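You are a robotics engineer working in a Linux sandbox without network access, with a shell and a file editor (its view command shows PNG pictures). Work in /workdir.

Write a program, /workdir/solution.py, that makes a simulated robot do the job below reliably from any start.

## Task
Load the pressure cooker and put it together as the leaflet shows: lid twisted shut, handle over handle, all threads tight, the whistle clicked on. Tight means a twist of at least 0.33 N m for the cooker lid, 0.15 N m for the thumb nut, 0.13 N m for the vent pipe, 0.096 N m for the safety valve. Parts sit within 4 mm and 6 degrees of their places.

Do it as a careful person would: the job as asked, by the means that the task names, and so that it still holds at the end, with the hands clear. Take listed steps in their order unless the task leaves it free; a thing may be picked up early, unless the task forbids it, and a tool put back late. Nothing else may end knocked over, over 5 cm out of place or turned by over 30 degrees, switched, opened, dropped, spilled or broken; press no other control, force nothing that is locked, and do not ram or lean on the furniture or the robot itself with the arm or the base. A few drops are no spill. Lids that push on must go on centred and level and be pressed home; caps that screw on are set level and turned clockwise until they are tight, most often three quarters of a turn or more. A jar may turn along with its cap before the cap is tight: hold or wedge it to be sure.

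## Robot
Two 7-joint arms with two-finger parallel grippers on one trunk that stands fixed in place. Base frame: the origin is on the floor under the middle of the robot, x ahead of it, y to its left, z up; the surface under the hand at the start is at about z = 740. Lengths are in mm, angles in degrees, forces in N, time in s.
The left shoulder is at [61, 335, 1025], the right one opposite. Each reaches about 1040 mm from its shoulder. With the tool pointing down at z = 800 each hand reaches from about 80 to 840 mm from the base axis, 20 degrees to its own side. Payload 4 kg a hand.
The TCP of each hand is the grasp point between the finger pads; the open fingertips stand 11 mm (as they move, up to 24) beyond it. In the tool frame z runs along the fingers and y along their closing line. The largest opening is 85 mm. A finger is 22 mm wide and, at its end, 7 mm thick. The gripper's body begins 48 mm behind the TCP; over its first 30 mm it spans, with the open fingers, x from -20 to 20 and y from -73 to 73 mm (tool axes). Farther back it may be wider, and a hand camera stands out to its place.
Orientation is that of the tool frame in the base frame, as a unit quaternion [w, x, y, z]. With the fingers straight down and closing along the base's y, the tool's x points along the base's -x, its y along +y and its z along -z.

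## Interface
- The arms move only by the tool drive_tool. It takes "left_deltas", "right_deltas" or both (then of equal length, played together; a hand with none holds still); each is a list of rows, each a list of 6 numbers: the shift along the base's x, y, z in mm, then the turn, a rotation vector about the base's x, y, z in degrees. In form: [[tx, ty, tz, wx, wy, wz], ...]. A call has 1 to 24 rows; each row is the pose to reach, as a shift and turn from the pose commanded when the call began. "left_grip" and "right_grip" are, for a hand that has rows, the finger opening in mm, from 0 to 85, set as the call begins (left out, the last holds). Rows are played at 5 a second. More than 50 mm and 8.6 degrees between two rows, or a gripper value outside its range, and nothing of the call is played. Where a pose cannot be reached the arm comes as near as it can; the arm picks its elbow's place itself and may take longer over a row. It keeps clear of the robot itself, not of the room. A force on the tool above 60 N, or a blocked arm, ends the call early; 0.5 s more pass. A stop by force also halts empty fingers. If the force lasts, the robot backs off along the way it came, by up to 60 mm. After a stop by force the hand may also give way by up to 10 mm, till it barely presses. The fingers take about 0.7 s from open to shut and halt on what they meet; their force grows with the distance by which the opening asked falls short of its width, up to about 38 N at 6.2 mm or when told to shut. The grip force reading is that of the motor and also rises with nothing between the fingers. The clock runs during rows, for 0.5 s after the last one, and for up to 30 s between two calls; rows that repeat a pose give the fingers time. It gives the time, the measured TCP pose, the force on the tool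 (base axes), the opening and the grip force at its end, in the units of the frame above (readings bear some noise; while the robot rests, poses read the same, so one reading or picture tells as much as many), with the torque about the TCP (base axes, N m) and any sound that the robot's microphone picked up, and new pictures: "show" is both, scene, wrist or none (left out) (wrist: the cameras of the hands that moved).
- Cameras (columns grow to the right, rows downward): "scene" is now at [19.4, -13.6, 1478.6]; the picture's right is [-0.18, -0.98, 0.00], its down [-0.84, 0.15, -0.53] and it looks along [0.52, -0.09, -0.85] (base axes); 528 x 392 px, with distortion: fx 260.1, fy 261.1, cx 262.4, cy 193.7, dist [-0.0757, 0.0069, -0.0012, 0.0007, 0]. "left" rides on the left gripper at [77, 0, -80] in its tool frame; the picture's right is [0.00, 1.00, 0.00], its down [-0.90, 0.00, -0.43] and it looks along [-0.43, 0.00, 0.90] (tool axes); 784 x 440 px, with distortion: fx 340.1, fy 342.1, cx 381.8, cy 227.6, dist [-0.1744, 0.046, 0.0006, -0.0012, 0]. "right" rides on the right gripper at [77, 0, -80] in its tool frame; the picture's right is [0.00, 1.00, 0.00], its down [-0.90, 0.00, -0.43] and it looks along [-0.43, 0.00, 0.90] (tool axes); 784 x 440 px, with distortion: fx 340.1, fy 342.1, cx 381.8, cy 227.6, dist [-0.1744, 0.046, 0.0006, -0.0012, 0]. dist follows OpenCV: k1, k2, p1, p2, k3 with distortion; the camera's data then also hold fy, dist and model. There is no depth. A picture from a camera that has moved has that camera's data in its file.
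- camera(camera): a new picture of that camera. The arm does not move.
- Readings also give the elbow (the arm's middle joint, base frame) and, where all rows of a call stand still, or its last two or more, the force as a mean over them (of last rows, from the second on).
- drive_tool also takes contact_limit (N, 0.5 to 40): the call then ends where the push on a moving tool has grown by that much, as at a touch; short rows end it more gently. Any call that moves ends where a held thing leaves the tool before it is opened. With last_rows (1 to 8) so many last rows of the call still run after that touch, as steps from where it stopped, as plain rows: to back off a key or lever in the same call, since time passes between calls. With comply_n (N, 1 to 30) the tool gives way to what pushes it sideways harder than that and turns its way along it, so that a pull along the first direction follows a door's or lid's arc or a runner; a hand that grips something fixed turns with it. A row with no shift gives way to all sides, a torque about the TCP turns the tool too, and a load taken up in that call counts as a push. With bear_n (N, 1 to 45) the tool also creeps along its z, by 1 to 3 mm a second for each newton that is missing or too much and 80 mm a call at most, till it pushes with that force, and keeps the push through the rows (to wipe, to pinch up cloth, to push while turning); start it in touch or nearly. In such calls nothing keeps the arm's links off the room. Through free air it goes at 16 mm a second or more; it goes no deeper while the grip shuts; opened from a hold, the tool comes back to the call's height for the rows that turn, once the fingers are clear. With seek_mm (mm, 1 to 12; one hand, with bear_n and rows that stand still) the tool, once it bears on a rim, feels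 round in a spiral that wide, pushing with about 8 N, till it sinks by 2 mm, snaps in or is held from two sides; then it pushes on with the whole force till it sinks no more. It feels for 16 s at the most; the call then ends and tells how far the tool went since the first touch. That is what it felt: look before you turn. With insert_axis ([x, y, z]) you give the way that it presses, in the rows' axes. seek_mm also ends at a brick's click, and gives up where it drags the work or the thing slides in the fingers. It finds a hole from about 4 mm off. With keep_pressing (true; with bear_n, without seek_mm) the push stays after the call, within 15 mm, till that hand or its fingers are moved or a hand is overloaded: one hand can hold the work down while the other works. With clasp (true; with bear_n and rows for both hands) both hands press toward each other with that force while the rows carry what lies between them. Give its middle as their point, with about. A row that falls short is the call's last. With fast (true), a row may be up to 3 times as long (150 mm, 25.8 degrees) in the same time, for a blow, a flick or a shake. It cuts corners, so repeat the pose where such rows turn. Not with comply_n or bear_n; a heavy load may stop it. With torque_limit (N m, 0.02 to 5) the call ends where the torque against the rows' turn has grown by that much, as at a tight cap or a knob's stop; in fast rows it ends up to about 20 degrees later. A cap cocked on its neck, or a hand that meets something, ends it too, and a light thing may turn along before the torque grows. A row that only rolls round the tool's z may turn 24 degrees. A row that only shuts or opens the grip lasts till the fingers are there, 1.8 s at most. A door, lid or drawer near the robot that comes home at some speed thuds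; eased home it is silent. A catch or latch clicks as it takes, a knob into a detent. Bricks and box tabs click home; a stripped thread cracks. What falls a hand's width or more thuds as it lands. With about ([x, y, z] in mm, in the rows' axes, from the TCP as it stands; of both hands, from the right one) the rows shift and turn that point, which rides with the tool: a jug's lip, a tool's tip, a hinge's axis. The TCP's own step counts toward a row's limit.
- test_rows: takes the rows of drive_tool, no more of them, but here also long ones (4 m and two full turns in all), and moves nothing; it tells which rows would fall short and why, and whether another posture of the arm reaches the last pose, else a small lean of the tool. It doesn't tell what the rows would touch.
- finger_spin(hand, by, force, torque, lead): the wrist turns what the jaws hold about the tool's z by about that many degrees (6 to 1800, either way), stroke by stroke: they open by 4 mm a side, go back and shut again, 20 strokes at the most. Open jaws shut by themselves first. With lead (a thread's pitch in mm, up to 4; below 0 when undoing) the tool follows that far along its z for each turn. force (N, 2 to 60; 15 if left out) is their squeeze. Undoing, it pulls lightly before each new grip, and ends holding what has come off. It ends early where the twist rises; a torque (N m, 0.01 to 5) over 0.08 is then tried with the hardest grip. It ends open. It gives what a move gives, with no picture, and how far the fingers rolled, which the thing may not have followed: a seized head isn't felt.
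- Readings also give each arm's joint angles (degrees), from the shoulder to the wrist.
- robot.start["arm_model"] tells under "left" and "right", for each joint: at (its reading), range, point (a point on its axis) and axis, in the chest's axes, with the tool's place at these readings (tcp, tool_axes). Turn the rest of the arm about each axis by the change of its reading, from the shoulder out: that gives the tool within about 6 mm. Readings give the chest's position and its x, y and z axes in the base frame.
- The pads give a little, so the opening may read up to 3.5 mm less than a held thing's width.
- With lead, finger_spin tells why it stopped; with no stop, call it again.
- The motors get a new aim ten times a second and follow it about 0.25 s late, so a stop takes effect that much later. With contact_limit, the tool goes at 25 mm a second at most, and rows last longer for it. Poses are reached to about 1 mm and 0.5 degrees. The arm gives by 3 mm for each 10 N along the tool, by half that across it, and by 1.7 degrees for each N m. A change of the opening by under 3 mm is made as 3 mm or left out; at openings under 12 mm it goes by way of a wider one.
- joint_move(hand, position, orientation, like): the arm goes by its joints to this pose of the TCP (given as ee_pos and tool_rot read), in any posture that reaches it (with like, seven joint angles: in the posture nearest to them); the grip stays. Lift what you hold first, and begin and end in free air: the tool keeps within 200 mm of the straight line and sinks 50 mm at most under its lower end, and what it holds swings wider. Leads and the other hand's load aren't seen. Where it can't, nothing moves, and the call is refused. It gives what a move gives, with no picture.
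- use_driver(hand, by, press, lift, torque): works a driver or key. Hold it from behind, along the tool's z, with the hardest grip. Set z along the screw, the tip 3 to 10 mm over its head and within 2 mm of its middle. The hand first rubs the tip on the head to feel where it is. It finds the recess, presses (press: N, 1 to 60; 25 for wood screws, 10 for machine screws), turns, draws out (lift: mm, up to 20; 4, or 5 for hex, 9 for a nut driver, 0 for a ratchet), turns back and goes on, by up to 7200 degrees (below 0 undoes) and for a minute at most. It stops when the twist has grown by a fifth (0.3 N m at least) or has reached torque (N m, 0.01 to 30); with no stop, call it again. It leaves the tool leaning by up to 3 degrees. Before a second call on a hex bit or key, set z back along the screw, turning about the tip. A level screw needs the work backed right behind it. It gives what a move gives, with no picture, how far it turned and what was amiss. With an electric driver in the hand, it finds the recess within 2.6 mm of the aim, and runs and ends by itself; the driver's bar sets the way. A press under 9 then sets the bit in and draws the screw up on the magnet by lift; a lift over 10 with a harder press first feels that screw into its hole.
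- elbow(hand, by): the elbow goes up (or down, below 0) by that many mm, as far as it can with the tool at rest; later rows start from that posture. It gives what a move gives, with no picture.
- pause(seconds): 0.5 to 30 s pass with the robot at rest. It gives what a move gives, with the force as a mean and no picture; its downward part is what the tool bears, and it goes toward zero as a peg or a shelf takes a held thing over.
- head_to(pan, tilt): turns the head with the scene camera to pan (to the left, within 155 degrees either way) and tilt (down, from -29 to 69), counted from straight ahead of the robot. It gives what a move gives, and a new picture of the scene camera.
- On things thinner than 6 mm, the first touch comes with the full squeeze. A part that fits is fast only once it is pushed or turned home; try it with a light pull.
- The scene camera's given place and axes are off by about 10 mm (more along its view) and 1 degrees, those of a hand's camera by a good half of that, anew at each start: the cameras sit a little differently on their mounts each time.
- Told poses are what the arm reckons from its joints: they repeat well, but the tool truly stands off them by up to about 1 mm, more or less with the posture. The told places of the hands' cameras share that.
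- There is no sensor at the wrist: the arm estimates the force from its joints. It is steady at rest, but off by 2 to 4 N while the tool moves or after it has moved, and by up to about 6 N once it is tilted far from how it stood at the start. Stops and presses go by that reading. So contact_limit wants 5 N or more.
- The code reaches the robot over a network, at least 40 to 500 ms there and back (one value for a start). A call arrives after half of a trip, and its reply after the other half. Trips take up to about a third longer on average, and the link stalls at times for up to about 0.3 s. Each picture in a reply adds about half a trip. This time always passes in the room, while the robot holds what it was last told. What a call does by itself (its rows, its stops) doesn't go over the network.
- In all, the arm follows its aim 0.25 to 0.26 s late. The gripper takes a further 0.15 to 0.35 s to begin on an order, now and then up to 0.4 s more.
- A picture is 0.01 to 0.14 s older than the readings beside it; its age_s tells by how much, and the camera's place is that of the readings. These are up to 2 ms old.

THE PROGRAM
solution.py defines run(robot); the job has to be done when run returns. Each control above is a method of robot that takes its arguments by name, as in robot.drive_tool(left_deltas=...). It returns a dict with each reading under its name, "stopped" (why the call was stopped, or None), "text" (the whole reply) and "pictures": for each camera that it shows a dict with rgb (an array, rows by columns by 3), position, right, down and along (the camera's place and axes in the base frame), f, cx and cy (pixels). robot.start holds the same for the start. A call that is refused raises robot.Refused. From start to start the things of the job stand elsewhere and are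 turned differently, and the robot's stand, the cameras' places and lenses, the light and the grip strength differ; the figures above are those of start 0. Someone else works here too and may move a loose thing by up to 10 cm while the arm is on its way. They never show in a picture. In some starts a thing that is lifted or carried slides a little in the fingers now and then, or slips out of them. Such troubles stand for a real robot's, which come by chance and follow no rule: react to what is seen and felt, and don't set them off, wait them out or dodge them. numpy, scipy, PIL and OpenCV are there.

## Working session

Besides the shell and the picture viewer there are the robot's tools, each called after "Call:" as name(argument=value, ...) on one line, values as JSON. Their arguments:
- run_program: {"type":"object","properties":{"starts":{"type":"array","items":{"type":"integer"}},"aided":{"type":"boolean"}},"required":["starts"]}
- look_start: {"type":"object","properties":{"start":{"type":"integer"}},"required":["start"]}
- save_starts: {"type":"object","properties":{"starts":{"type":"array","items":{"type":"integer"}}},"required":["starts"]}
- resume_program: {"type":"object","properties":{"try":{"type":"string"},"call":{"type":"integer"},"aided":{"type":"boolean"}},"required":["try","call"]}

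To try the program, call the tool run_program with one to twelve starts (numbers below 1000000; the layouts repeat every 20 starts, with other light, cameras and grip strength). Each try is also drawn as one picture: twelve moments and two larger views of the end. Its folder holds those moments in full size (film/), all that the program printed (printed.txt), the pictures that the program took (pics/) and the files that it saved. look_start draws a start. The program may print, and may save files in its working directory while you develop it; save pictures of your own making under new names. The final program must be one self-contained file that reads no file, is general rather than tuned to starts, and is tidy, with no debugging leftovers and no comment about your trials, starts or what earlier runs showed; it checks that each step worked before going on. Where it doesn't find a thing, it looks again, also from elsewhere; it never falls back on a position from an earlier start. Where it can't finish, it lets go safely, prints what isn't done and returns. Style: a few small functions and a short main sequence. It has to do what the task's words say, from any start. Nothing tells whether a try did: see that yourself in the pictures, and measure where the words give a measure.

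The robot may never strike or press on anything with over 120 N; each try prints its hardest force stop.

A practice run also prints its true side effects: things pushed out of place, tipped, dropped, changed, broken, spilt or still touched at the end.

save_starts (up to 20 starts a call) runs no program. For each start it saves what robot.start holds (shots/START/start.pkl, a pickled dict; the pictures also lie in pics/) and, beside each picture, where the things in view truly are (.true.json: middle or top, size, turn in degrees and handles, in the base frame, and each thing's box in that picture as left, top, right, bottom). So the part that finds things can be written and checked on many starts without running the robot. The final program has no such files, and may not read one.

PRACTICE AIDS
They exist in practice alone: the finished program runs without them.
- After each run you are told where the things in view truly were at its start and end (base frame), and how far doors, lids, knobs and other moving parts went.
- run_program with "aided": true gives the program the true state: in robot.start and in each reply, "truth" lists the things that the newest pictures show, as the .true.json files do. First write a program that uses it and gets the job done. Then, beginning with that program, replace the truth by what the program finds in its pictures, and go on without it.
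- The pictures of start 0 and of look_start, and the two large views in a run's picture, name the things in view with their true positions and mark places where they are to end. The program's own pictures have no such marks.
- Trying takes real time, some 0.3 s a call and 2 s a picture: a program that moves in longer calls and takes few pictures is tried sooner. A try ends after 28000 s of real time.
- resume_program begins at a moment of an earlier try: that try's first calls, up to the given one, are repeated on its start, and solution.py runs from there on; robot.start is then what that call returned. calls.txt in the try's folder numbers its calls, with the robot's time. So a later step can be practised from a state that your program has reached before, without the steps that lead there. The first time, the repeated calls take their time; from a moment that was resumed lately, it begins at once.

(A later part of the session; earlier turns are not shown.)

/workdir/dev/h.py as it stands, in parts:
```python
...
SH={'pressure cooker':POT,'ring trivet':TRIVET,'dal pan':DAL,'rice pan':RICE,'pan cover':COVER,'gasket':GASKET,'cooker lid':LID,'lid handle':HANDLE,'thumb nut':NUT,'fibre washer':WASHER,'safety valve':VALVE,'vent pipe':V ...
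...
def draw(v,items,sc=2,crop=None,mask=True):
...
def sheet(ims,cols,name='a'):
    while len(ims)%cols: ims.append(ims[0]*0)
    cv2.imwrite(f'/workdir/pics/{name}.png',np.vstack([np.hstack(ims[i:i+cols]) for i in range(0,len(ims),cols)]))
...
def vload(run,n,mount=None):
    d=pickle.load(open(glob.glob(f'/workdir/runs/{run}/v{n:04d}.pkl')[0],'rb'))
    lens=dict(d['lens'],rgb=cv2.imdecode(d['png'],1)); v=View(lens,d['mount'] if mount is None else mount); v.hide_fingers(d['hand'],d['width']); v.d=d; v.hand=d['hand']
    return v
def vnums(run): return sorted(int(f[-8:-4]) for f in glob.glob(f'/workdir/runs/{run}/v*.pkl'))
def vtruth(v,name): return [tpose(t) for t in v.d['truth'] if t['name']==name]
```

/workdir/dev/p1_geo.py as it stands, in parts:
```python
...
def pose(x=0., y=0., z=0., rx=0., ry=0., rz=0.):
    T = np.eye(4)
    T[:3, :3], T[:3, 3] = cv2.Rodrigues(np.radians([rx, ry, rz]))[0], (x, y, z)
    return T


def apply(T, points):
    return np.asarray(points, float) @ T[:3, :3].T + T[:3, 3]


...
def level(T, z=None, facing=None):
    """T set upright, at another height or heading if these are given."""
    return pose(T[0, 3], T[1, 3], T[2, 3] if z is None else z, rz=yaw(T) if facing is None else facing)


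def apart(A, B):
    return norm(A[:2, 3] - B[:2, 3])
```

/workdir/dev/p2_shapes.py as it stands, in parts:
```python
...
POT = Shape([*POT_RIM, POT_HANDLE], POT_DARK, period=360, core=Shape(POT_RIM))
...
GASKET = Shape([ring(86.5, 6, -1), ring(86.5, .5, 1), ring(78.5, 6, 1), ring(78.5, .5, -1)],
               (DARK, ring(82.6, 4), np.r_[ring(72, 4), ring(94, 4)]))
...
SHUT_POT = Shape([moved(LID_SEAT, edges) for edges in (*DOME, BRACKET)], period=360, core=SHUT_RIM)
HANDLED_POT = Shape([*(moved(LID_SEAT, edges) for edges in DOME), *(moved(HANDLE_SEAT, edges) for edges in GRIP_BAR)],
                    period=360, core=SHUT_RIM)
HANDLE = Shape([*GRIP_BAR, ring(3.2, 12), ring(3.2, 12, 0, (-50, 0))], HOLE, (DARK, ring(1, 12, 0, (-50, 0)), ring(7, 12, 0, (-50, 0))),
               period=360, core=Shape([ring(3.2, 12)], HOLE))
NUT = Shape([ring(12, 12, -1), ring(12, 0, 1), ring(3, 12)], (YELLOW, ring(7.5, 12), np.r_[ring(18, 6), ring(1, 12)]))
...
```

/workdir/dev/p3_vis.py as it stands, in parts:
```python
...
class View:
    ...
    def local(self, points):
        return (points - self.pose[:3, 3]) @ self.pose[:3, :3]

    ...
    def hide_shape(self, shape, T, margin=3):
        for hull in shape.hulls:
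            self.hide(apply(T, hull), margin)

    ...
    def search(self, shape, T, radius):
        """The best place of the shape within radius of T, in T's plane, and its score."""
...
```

```bash
cd /workdir/runs; for s in 0 5 13 18; do echo "#### $s"; grep -v "held \[.*|\|^cal" 022_start$s/dev.txt | awk '/== lid/{f=1} f||/inspect|!/{print}' | cut -c1-150 | head -38; done
```

```text
#### 0
  inspect [0.3 -1.1 0.3] y-11.5 t1.8 | [412.8 -91.2 744.4] y-9.6 t1.8 err [ 0.8 -0.2  0.4] 0.4
  inspect [1.8 -2.0 -0.5] y0.0 t0.8 | [414.3 -92.3 755.5] y1.9 t0.8 err [ 1.3 -0.3 -0.5]
  inspect [2.4 -2.5 -1.3] y0.0 t0.5 | [414.6 -92.7 792.8] y1.9 t0.5 err [ 0.6  0.3 -1.2]
  !pick #127: the cover was not gripped
  inspect [2.3 -2.4 1.9] y0.0 t0.7 | [414.3 -92.4 834.0] y2.0 t0.7 err [ 0.3 -0.4  2. ]
  inspect [-0.1 0.5 1.1] y0.0 t0.3 | [412.0 -89.0 866.2] y1.7 t0.3 err [1.  0.  1.2]
== lid #180 t311
  locate 182 [411.7 -89.2 740.1] y1.7 t0.0 err [0.2 0.6 0.1] -0.3 met 0.71
  measure [184, 186] [498.3 292.8 744.0] y-86.2 t0.0 err [ 0.6  0.8 -0. ] -0.2 met 0.85 0.84
  picked #191 w 28.8 held [0.0 -0.0 -52.6] y135.0 t0.0 yaw 139 j7 29
  handle check [1.6 0.1 0. ] 0.90625
  lower #199 True [411.6 -89.4 858.1] y47.6 t0.1 [-2.2  0.8 -2.5]
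  locate 203 [411.6 -89.6 856.8] y47.5 t0.0 err [ 0.6  0.8 -1.2] -0.5 met 0.80
twist 47.8650184038151 [-2.9  7.9 19.8] [-0.41, 0.22, 0.09] 0.7064491516718766
  locate 211 [413.6 -88.5 856.7] y0.1 t0.0 err [ 0.6  0.5 -0.3] 0.1 met 0.77
shut [('pressure cooker', -91.0), ('cooker lid', -90.0), ('cooker pans tray', -91.0)]
== handle #211 t372
  measure [213, 215] [629.4 112.6 750.3] y-166.0 t8.4 err [-0.2 -0.3 -0.7] -0.0 tt8 met 0.96 0.89
  picked #220 w 28.1 held [-8.2 0.6 -26.5] y0.0 t8.4 yaw -167 j7 -36
  track [224] [413.2 -88.5 856.7] y0.1 t0.0 err [ 0.2  0.5 -0.3] 0.1 met 0.66
  track [224, 226] [413.3 -88.5 856.7] y0.1 t0.0 err [ 0.3  0.5 -0.3] 0.1 met 0.66 0.70
  lower #230 True [519.9 -89.8 911.3] y-0.1 t1.0 [-2.8 -0.3  1.7]
  slip (0, 0) gap 24.2 [-2.8 -0.3  1.7] [ 2.3 -1.1 24.2]
  lower #235 True [517.0 -88.2 890.8] y-0.2 t2.0 [-4.3 -0.8  1.2]
  slip (0.8, 0) gap 3.6 [-4.3 -0.8  1.2] [-0.4  0.1  3.6]
  track [239] [413.2 -88.1 856.7] y0.2 t0.0 err [ 0.2  0.9 -0.3] 0.2 met 0.77
  track [241] [413.5 -88.1 856.7] y0.2 t0.0 err [ 0.5  0.9 -0.3] 0.2 met 0.78
  track [243] [413.0 -88.1 856.7] y0.1 t0.0 err [ 0.   0.9 -0.3] 0.1 met 0.80
  inspect [-0.2 0.3 -0.9] y-1.9 t4.4 | [516.8 -87.6 886.3] y-1.7 t4.4 err [-0.2  0.4 -1.7] -1.7
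== thumb nut #243 t423
  spot 245 thumb nut 15 None
  spot 245 thumb nut 140 None
  spot 249 thumb nut 15 None
  spot 249 thumb nut 140 None
  spot 253 thumb nut 15 None
  spot 253 thumb nut 140 None
  spot 255 thumb nut 340 None
  spot 257 thumb nut 340 None
#### 5
  inspect [0.2 -1.5 0.6] y-2.4 t1.1 | [430.5 2.7 744.7] y-2.8 t1.1 err [-0.5 -0.3  0.7] -0.8
  inspect [1.5 -1.8 -0.7] y0.0 t1.0 | [431.9 2.4 755.3] y-0.4 t1.0 err [-0.1  0.4 -0.7]
  inspect [1.9 -2.4 -0.8] y0.0 t1.1 | [432.0 1.8 793.2] y-0.4 t1.1 err [-1.   0.8 -0.8]
  inspect [1.5 -2.0 1.0] y0.0 t0.5 | [432.6 2.5 833.1] y-0.2 t0.5 err [0.6 0.5 1.1]
  inspect [-0.4 -0.2 1.0] y-0.0 t0.8 | [429.8 3.8 866.1] y-0.3 t0.9 err [-0.2 -0.2  1.1]
== lid #158 t237
  locate 160 [430.8 4.5 740.1] y-0.2 t0.0 err [0.3 0.5 0.1] -0.2 met 0.75
  measure [162, 164] [509.5 345.8 744.0] y-92.9 t0.0 err [0.6 0.8 0. ] 0.1 met 0.84 0.89
  picked #169 w 28.7 held [0.0 -0.0 -52.0] y135.0 t0.0 yaw 132 j7 45
  handle check [ 1.8 -0.6  0. ] 0.9393939393939394
  lower #175 True [431.0 4.8 858.5] y45.6 t0.4 [-2.1  0.8 -1. ]
  locate 179 [430.8 5.0 856.8] y45.8 t0.0 err [ 0.3  0.9 -1.2] -0.2 met 0.80
twist 48.01867433394045 [-2.1  7.2 21.3] [-0.17, 0.31, 0.53] 1.0926943011345065
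  locate 187 [432.5 6.4 856.7] y-1.2 t0.0 err [ 0.5  1.1 -0.3] -0.2 met 0.80
shut [('pressure cooker', -92.0), ('cooker lid', -91.0), ('cooker pans tray', -91.0)]
== handle #187 t290
  measure [189, 191] [488.4 177.0 752.0] y-2.7 t0.0 err [-0.6  1.4  0. ] 0.3 met 0.94 0.78
  picked #196 w 28.1 held [12.0 -0.0 -25.1] y-180.0 t0.0 yaw 176 j7 -20
  !track #199: the pot is not where it was
  locate 206 [432.6 6.4 856.7] y-1.2 t0.0 err [ 0.6  1.1 -0.3] -0.2 met 0.79
  measure [208, 210] [485.2 176.2 752.0] y-3.8 t0.0 err [0.1 1.3 0. ] 0.2 met 0.95 0.85
  picked #215 w 28.1 held [12.0 0.0 -25.6] y-180.0 t0.0 yaw 177 j7 -20
  !track #218: the pot is not where it was
  locate 225 [432.5 6.4 856.7] y-1.1 t0.0 err [ 0.5  1.  -0.3] -0.1 met 0.80
  measure [227, 229] [483.7 176.4 752.0] y-3.3 t0.0 err [-0.3  0.7  0. ] -0.3 met 0.95 0.81
  picked #234 w 28.1 held [12.0 0.0 -25.7] y-180.0 t0.0 yaw 177 j7 -20
  !track #237: the pot is not where it was
  locate 244 [432.2 6.4 856.7] y-1.2 t0.0 err [ 0.2  1.1 -0.3] -0.2 met 0.80
  measure [246, 248] [482.3 177.3 752.0] y-3.1 t0.0 err [-0.7  1.6  0. ] -0.1 met 0.95 0.88
  picked #253 w 28.1 held [12.0 0.0 -26.2] y180.0 t0.0 yaw 176 j7 -19
  !track #256: the pot is not where it was
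clock 413.8
#### 13
  inspect [0.5 -0.9 0.7] y5.5 t0.9 | [469.9 18.8 744.7] y-4.4 t0.9 err [-0.1 -0.2  0.7] -0.4
  inspect [1.4 -2.4 -0.2] y-0.0 t0.5 | [470.8 17.1 755.9] y-9.8 t0.5 err [-0.2 -0.9 -0.1]
  inspect [1.4 -1.6 -0.4] y0.0 t1.2 | [470.6 18.1 793.7] y-9.9 t1.2 err [-0.4  0.1 -0.3]
  inspect [1.3 -1.7 0.6] y0.0 t0.7 | [470.7 18.0 832.6] y-9.9 t0.7 err [-0.3 -1.   0.6]
  !track #147: the pot is not where it was
  inspect [-0.1 0.0 2.0] y-0.0 t0.3 | [469.3 19.0 867.1] y-9.6 t0.3 err [-0.7 -1.   2.1]
== lid #177 t281
  locate 179 [470.0 19.0 740.1] y-9.6 t0.0 err [-0.3 -1.3  0.1] 0.4 met 0.71
  measure [181, 183] [589.2 433.8 744.0] y-88.6 t0.0 err [-0.2 -1.2 -0. ] -0.6 met 0.88 0.85
  picked #188 w 28.8 held [0.0 0.0 -52.0] y135.0 t0.0 yaw 137 j7 52
  handle check [0.3 0.1 0. ] 0.9411764705882353
  lower #195 True [469.3 19.8 858.0] y36.4 t0.6 [ 0.6  0.9 -2.9]
  locate 199 [469.8 19.3 856.8] y36.7 t0.0 err [ 0.2 -0.8 -1.2] -0.3 met 0.78
twist 48.32803475011548 [-2.6  9.  18.6] [0.11, 0.19, -0.1] 0.5494554391259551
  locate 207 [472.2 21.1 856.7] y-11.0 t0.0 err [-0.1 -1.3 -0.3] -0.0 met 0.77
shut [('pressure cooker', -102.0), ('cooker lid', -101.0), ('cooker pans tray', -86.0)]
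== handle #207 t335
  measure [209, 211] [581.2 264.0 752.0] y1.5 t0.0 err [-0.8 -0.5  0. ] -0.5 met 0.95 0.78
  picked #216 w 28.0 held [12.0 -0.0 -25.0] y-180.0 t0.0 yaw -179 j7 -7
  !track #219: the pot is not where it was
  locate 226 [472.0 21.2 856.7] y-10.9 t0.0 err [-0.3 -1.3 -0.3] 0.1 met 0.76
  measure [228, 230] [579.2 259.7 753.9] y0.8 t3.4 err [ 0.2 -1.1  1.9] -0.2 met 1.00 1.00
  picked #235 w 28.0 held [12.0 1.5 -26.2] y-180.0 t3.4 yaw -179 j7 -8
  !track #238: the pot is not where it was
  locate 245 [472.0 21.0 856.7] y-10.9 t0.0 err [-0.3 -1.4 -0.3] 0.1 met 0.77
  measure [247, 249] [577.3 259.4 753.9] y0.6 t3.3 err [ 0.3 -1.4  1.9] -0.4 met 1.00 0.99
  picked #254 w 28.0 held [12.0 1.4 -25.9] y-180.0 t3.3 yaw -179 j7 -8
  !track #257: the pot is not where it was
  locate 264 [472.1 21.0 856.7] y-10.9 t0.0 err [-0.2 -1.4 -0.3] 0.1 met 0.78
  measure [266, 268] [576.6 258.9 754.0] y0.6 t3.1 err [ 0.6 -0.9  2. ] -0.4 met 1.00 1.00
  picked #273 w 28.0 held [12.0 1.4 -26.3] y-180.0 t3.1 yaw -179 j7 -8
  !track #276: the pot is not where it was
clock 469.0
#### 18
  inspect [0.5 -0.6 0.2] y-21.6 t2.0 | [471.7 -20.4 744.2] y-9.1 t2.0 err [-1.3 -0.4  0.2] -1.1
  inspect [0.8 -2.2 -0.2] y-0.0 t0.5 | [472.7 -21.7 755.8] y12.5 t0.5 err [ 0.7  0.3 -0.2]
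  inspect [-0.0 -1.7 -1.1] y0.0 t1.1 | [471.4 -21.7 792.9] y12.5 t1.0 err [-0.6  0.3 -1.1]
  inspect [-0.0 -1.7 2.0] y0.0 t0.9 | [472.2 -20.8 834.0] y12.8 t0.9 err [1.2 0.2 2. ]
  inspect [0.1 0.2 0.9] y0.0 t0.7 | [471.7 -19.5 865.9] y12.6 t0.7 err [-0.3 -0.5  0.9]
== lid #159 t249
  locate 161 [472.6 -19.1 740.0] y12.8 t0.0 err [0.7 0.9 0. ] -0.2 met 0.79
  measure [163, 165] [604.7 390.8 744.0] y-82.1 t0.0 err [0.2 1.  0. ] -0.1 met 0.84 0.86
  picked #170 w 28.9 held [0.0 -0.0 -51.8] y135.0 t0.0 yaw 143 j7 53
  handle check [ 1.3 -0.3  0. ] 0.9375
  lower #178 True [471.2 -19.2 858.5] y58.5 t0.4 [-4.7  0.8 -1.7]
  locate 182 [471.8 -19.0 856.7] y58.8 t0.0 err [ 0.1  0.5 -1.3] -0.2 met 0.80
twist 48.02491515467966 [-4.2  7.1 20.7] [0.18, 0.16, 0.08] 0.6957088297792556
  locate 190 [473.4 -16.9 856.7] y11.5 t0.0 err [ 1.1  0.5 -0.3] 0.5 met 0.77
shut [('pressure cooker', -80.0), ('cooker lid', -79.0), ('cooker pans tray', -91.0)]
== handle #190 t303
  measure [192, 194] [642.6 174.6 742.6] y7.4 t3.5 err [1.5 0.1 2.6] 0.4 met 0.95 0.95
  !pick #200: the handle was not gripped
  locate 203 [473.6 -17.2 856.7] y11.4 t0.0 err [ 1.3  0.2 -0.3] 0.4 met 0.78
  measure [205, 207] [643.2 176.0 744.0] y7.7 t0.0 err [2.1 0.4 4. ] 0.7 met 0.65 0.59
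  !pick #213: the handle was not gripped
  locate 216 [473.4 -17.0 856.7] y11.5 t0.0 err [ 1.1  0.5 -0.3] 0.5 met 0.77
  measure [218, 220] [643.2 175.3 744.0] y7.5 t0.0 err [ 2.2 -0.3  4. ] 0.5 met 0.90 0.63
  !pick #226: the handle was not gripped
  locate 229 [473.7 -17.0 856.7] y11.4 t0.0 err [ 1.3  0.4 -0.3] 0.4 met 0.77
  measure [231, 233] [643.0 175.1 742.2] y7.4 t3.2 err [ 0.9 -0.4  2.2] 0.4 met 0.99 0.70
  !pick #239: the handle was not gripped
clock 394.8
```

```bash
cd /workdir/dev; cat > u7.py <<'E'
from h import *
ims=[]
def held(v,sh): v.hide_shape(sh,v.hand@v.d['held'],5)
v=vload('022_start5',199); held(v,HANDLE); ims.append(draw(v,[(SHUT_POT,pose(432.5,6.4,740,rz=-1.2))],1))
v=vload('022_start0',226); held(v,HANDLE); ims.append(draw(v,[(SHUT_POT,pose(413.3,-88.5,740,rz=0))],1))
v=vload('022_start18',194); ims.append(draw(v,[(HANDLE,vtruth(v,'lid handle')[0])],1))
v=vload('022_start0',245); ims.append(draw(v,[],1))
for P in vtruth(v,'thumb nut'): print(P[:3,3],v.search(NUT,P,10)[1])
v=vload('022_start13',147); held(v,GASKET); ims.append(draw(v,[(POT,pose(470,20,740,rz=-10))],1))
v=vload('022_start0',243); ims.append(draw(v,[(HANDLED_POT,pose(413.3,-88.5,740,rz=0))],1))
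sheet(ims,2)
E
python3 u7.py; grep -A10 "== trivet\|== dal\|== rice" ../runs/022_start0/dev.txt | grep "==\|lower\|held.*|\|inspect" | cut -c1-150; grep -A8 "^#200" ../runs/022_start18/log.txt | grep width;  grep -A8 "^#199" ../runs/022_start18/log.txt | grep "width\|pos"; grep -A12 "== gasket" ../runs/022_start13/dev.txt | cut -c1-150
```

```text
[362. 351. 744.] 0.8912449321225249
[365. 299. 744.] 0.9400815049928584
== trivet #34 t72
  #46 held [-1.3 52.9 -30.9] y-133.4 t0.5 | [396.9 -135.1 908.3] y81.4 t0.7 err [0.9 0.9 0.3] 0.4
  #48 held [-0.5 53.0 -30.6] y-133.9 t0.4 | [411.3 -88.5 880.3] y80.9 t0.7 err [ 0.3  0.5 -1.7] -0.1 tt1
  lower #54 False [413.7 -91.9 759.4] y80.8 t20.8 [-0.5  2.4  2.4]
  inspect [0.3 -1.1 0.3] y-11.5 t1.8 | [412.8 -91.2 744.4] y-9.6 t1.8 err [ 0.8 -0.2  0.4] 0.4
== dal pan #59 t116
  #71 held [-1.2 53.5 -52.7] y-179.4 t0.4 | [397.7 -136.6 910.8] y35.5 t0.8 err [1.7 0.4 0.8] tt1
  #73 held [-1.6 53.3 -52.8] y-179.2 t0.4 | [412.9 -89.9 879.2] y35.7 t0.5 err [1.9 1.1 1.2] tt1
  lower #79 True [414.2 -91.4 766.9] y35.6 t12.5 [ 1.  -0.7  0.7]
  inspect [1.8 -2.0 -0.5] y0.0 t0.8 | [414.3 -92.3 755.5] y1.9 t0.8 err [ 1.3 -0.3 -0.5]
== rice pan #87 t162
  #99 held [-1.0 53.2 -55.4] y-164.9 t1.3 | [398.8 -138.8 907.2] y49.9 t1.8 err [ 0.8  0.2 -0.8] tt2
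  #101 held [-1.1 53.4 -55.0] y-164.9 t1.4 | [413.8 -91.4 879.1] y49.7 t0.8 err [ 0.8  0.6 -0.9] tt1
  lower #107 False [414.2 -90.9 794.3] y49.9 t2.3 [-1.3  0.2  1.3]
  inspect [2.4 -2.5 -1.3] y0.0 t0.5 | [414.6 -92.7 792.8] y1.9 t0.5 err [ 0.6  0.3 -1.2]
== cover #113 t205
left_gripper_width: 45.2
left_ee_pos: [654.7, 179.3, 768.7]
left_gripper_width: 30.8
== gasket #133 t214
  measure [135, 137] [597.9 -220.1 752.0] y0.1 t0.0 err [-0.1 -0.1  0. ] met 0.99 0.53
  picked #142 w 8.8 held [0.0 82.6 -23.4] y135.0 t0.0 yaw -135 j7 17
  #145 held [-0.9 82.4 -21.4] y134.9 t0.2 | [460.3 -28.1 910.8] y-3.7 t0.3 err [ 0.3 -0.1  1.8]
  track [145] [469.0 19.7 740.1] y-10.1 t0.0 err [-1.3 -0.6  0.1] -0.1 met 0.67
  #147 held [-0.9 82.2 -21.0] y134.9 t0.1 | [469.4 20.1 879.2] y-3.7 t0.4 err [0.4 0.1 2.2]
  !track #147: the pot is not where it was
  locate 154 [469.2 19.9 740.1] y-10.0 t0.0 err [-1.1 -0.4  0.1] 0.0 met 0.99
  measure [156, 158] [597.4 -220.1 752.0] y0.1 t0.0 err [-0.6 -0.1  0. ] met 0.99 0.67
  picked #163 w 8.8 held [0.0 82.6 -24.3] y135.0 t0.0 yaw -135 j7 16
  #166 held [-1.0 82.0 -22.6] y135.5 t0.3 | [459.3 -28.5 911.4] y-3.2 t0.1 err [ 0.3 -0.5  1.4]
  track [166] [469.0 20.0 740.1] y-10.1 t0.0 err [-1.4 -0.3  0.1] -0.1 met 0.66
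  #168 held [-0.9 82.0 -22.4] y135.5 t0.3 | [469.4 19.5 879.4] y-3.2 t0.2 err [0.4 0.5 2.4]
```

View /workdir/pics/a.png

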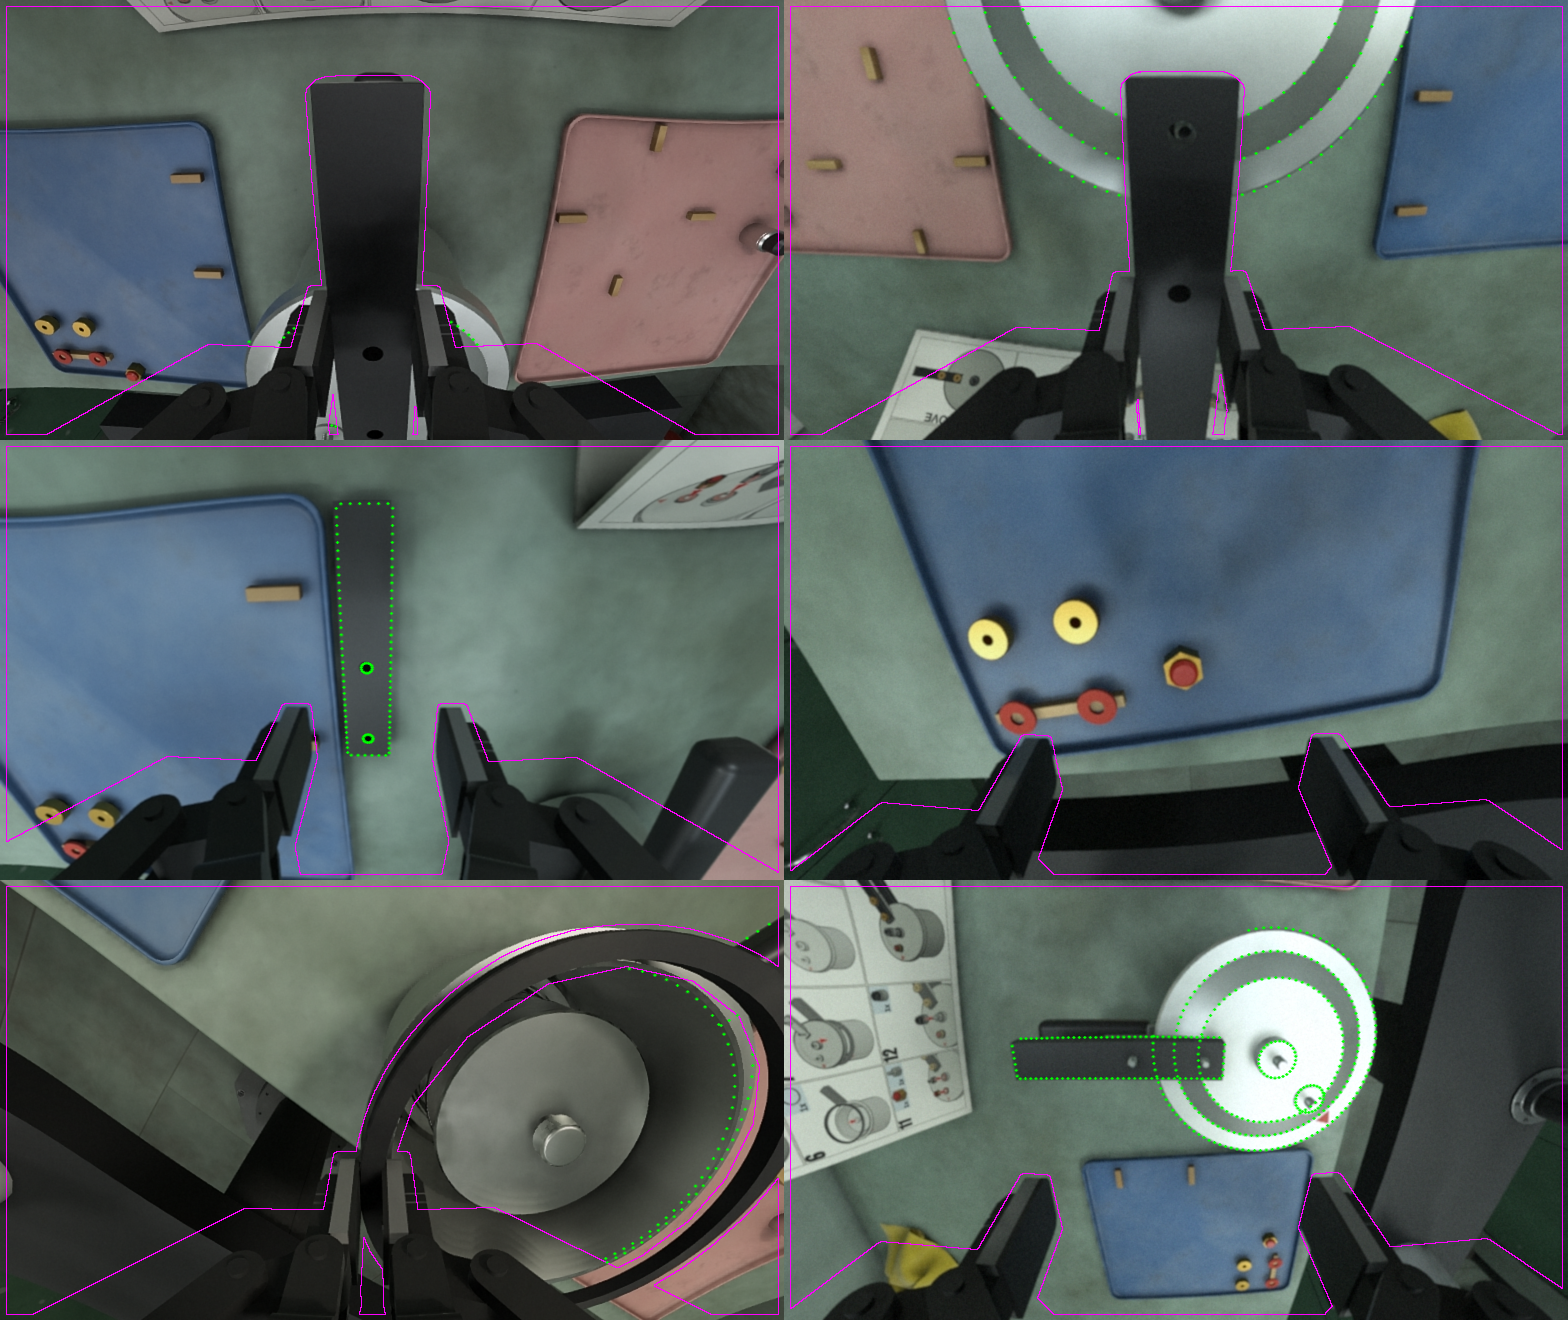

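```bash
cd /workdir/dev; cat > u7.py <<'E'
from h import *
run='022_start0'; N=vnums(run)
v=vload(run,N[6]); T={}
pot=vtruth(vload(run,N[3]),'pressure cooker')[0]; v.hide_shape(POT,pot)
for n in ('pan cover','cooker lid','fibre washer','fibre washer','thumb nut','thumb nut','safety valve','lid handle'):
    z=752 if n in('gasket','lid handle','fibre washer') else 744
    Q,sc=v.search(SH[n],level(v.hand,z)@pose(60),340); print(n,Q[:3,3],round(sc,2),min(apart(Q,t) for t in vtruth(v,n))); v.hide_shape(SH[n],Q)
v=vload(run,245); print(v.free.mean()); v.hide_shape(HANDLED_POT,pot); print(v.free.mean())
for h in HANDLED_POT.hulls: 
    p=apply(pot,h); print(v.local(p).min(0),v.local(p).max(0))
for n in ('vent pipe','whistle weight'):
    v.hide_shape(SH[n],pose(520,-490,744)); print(v.free.mean())
E
python3 u7.py; awk '/^#22[5-9] |^#23[0-5] /{print substr($0,1,140); f=1} /^#236/{f=0} f&&/left_ee_pos|left_joint|left_contact|^stopped/{print "   " substr($0,1,100)}' ../runs/022_start0/log.txt
```

```text
pan cover [352.3 151.1 744. ] 1.0 2.0426454082476453
cooker lid [497.9 291.9 744. ] 0.81 0.22229235029122144
fibre washer [309.  351.5 752. ] 0.79 0.4932839663084613
fibre washer [313.2 299.  752. ] 0.77 1.2457419673681527
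thumb nut [366.  300.1 744. ] 0.77 1.4807880365460773
thumb nut [361.7 353.4 744. ] 0.77 2.445093639294551
safety valve [330.3 246.8 744. ] 0.72 1.0414024599356972
lid handle [627.4 111.5 752. ] 0.5 2.621393777806299
0.8461937615955473
0.0
[ 243.3 -192.9  -30.4] [426.3  28.7 190. ]
[ 293.5 -283.5  -74.1] [ 335.4 -122.9  113.8]
0.0
0.0
#225 drive_tool {'left_deltas': ([1.4, 0.4, -28.2, 0.0, 0.0, 0.0], 3)}
   left_ee_pos: [525.2, -89.8, 935.3]
   left_contact_force: [-2.7, 2.0, 15.9]
   left_joint angles: [27.1, 54.0, -41.4, 51.4, 32.8, 83.1, 121.7]
#226 camera {'camera': 'left'}
#227 drive_tool {'left_deltas': ([0.8, 0.2, -3.1, 0.0, 0.0, 0.0], 3)}
   left_ee_pos: [526.3, -90.1, 935.0]
   left_contact_force: [-3.0, 2.1, 19.3]
   left_joint angles: [27.1, 54.1, -41.4, 51.3, 32.9, 83.0, 121.8]
#228 drive_tool {'left_deltas': ([1.6, 1.8, -0.5, 0.0, 0.0, 0.0], 1)}
   left_ee_pos: [526.8, -89.9, 934.9]
   left_contact_force: [-3.3, 0.0, 18.4]
   left_joint angles: [26.9, 54.1, -41.5, 51.4, 32.8, 82.9, 121.9]
#229 drive_tool {'left_deltas': ([1.1, 1.6, -0.4, 0.0, 0.0, 0.0], 1)}
   left_ee_pos: [528.0, -90.1, 934.7]
   left_contact_force: [-3.3, -1.4, 19.6]
   left_joint angles: [26.8, 54.1, -41.5, 51.5, 32.8, 82.7, 121.9]
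#230 drive_tool {'contact_limit': 6, 'left_deltas': ([0.0, 0.0, -27.0, 0.0, 0.0, 0.0], 18)}
   left_ee_pos: [530.2, -89.4, 934.7]
   left_contact_force: [-2.8, -0.3, 1.7]
   left_joint angles: [26.7, 54.1, -41.4, 51.3, 32.7, 82.6, 122.1]
   stopped in row 6 (left hand): the force on the tool changed by as much as was asked; the commanded p
#231 drive_tool {'left_deltas': ([0.0, 0.0, 3.0, 0.0, 0.0, -0.0], 1)}
   left_ee_pos: [530.3, -89.3, 936.0]
   left_contact_force: [-2.1, -0.7, -1.8]
   left_joint angles: [26.7, 54.0, -41.4, 51.3, 32.7, 82.7, 122.1]
#232 drive_tool {'left_deltas': ([-1.5, 1.1, -3.2, 1.0, 0.7, 0.2], 3)}
   left_ee_pos: [528.9, -89.5, 934.4]
   left_contact_force: [-2.3, -0.4, 0.3]
   left_joint angles: [27.5, 54.7, -41.0, 49.9, 32.8, 84.2, 122.3]
#233 drive_tool {'left_deltas': ([-0.2, 1.2, 0.1, 0.0, 0.0, 0.0], 1)}
   left_ee_pos: [528.5, -88.0, 934.1]
   left_contact_force: [-1.6, -2.2, 0.0]
   left_joint angles: [27.3, 54.5, -41.1, 50.4, 32.7, 83.9, 122.2]
#234 drive_tool {'left_deltas': ([0.2, -0.3, 0.4, 0.0, 0.0, 0.0], 1)}
   left_ee_pos: [528.6, -87.9, 934.3]
   left_contact_force: [-1.3, -2.2, 0.1]
   left_joint angles: [27.3, 54.5, -41.1, 50.4, 32.7, 83.9, 122.2]
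#235 drive_tool {'contact_limit': 6, 'left_deltas': ([0.0, 0.0, -27.0, 0.0, 0.0, 0.0], 18)}
   left_ee_pos: [527.5, -88.2, 914.1]
   left_contact_force: [-4.3, -0.8, 1.2]
   left_joint angles: [27.0, 55.3, -40.7, 52.7, 33.1, 81.2, 121.5]
   stopped in row 16 (left hand): the force on the tool changed by as much as was asked; the commanded 
```

```bash
cd /workdir; ls dev runs; wc -l dev/p*.py
```

```text
dev:
arm0.py
b.sh
base.py
c1.py
c2.py
d0.py
d1.py
d2.py
dbg.py
dev.txt
dims.py
e1.py
e2.py
e3.py
e4.py
e5.py
e6.py
h.py
lay.py
lay2.py
m1.py
m2.py
m3.py
m4.py
m5.py
m6.py
m_left0.pkl
m_left12.pkl
m_left18.pkl
m_left19.pkl
m_left6.pkl
m_left7.pkl
m_right0.pkl
m_right12.pkl
m_right18.pkl
m_right19.pkl
m_right6.pkl
m_right7.pkl
mk.sh
mont.py
mount_left0.pkl
mount_left18.pkl
mount_left19.pkl
mount_left6.pkl
mount_left7.pkl
mount_right0.pkl
mount_right19.pkl
mount_right6.pkl
p1_geo.py
p2_old.py
p2_shapes.py
p3_old.py
p3_vis.py
p4_cal.py
p5_arm.py
p6_find.py
p7_job.py
t1.py
t2.py
t3.py
t4.py
t5.py
t6.py
u1.py
u2.py
u3.py
u4.py
u5.py
u6.py
u7.py
u8.py
v0.py

runs:
002_start0
003_start0
004_start0
005_start0
006_start0
007_start0
007_start12
007_start18
007_start19
007_start6
007_start7
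008_start0
009_start0
010_start0
011_start0
012_start0
013_start0
014_start0
015_start0
016_start0
017_start0
018_start0
019_start0
020_start21
020_start22
020_start27
020_start30
020_start31
020_start34
021_start0
021_start13
021_start18
021_start5
022_start0
022_start13
022_start18
022_start5
   64 dev/p1_geo.py
   76 dev/p2_old.py
   87 dev/p2_shapes.py
  163 dev/p3_old.py
  173 dev/p3_vis.py
   24 dev/p4_cal.py
  145 dev/p5_arm.py
  131 dev/p6_find.py
  282 dev/p7_job.py
 1145 total
```

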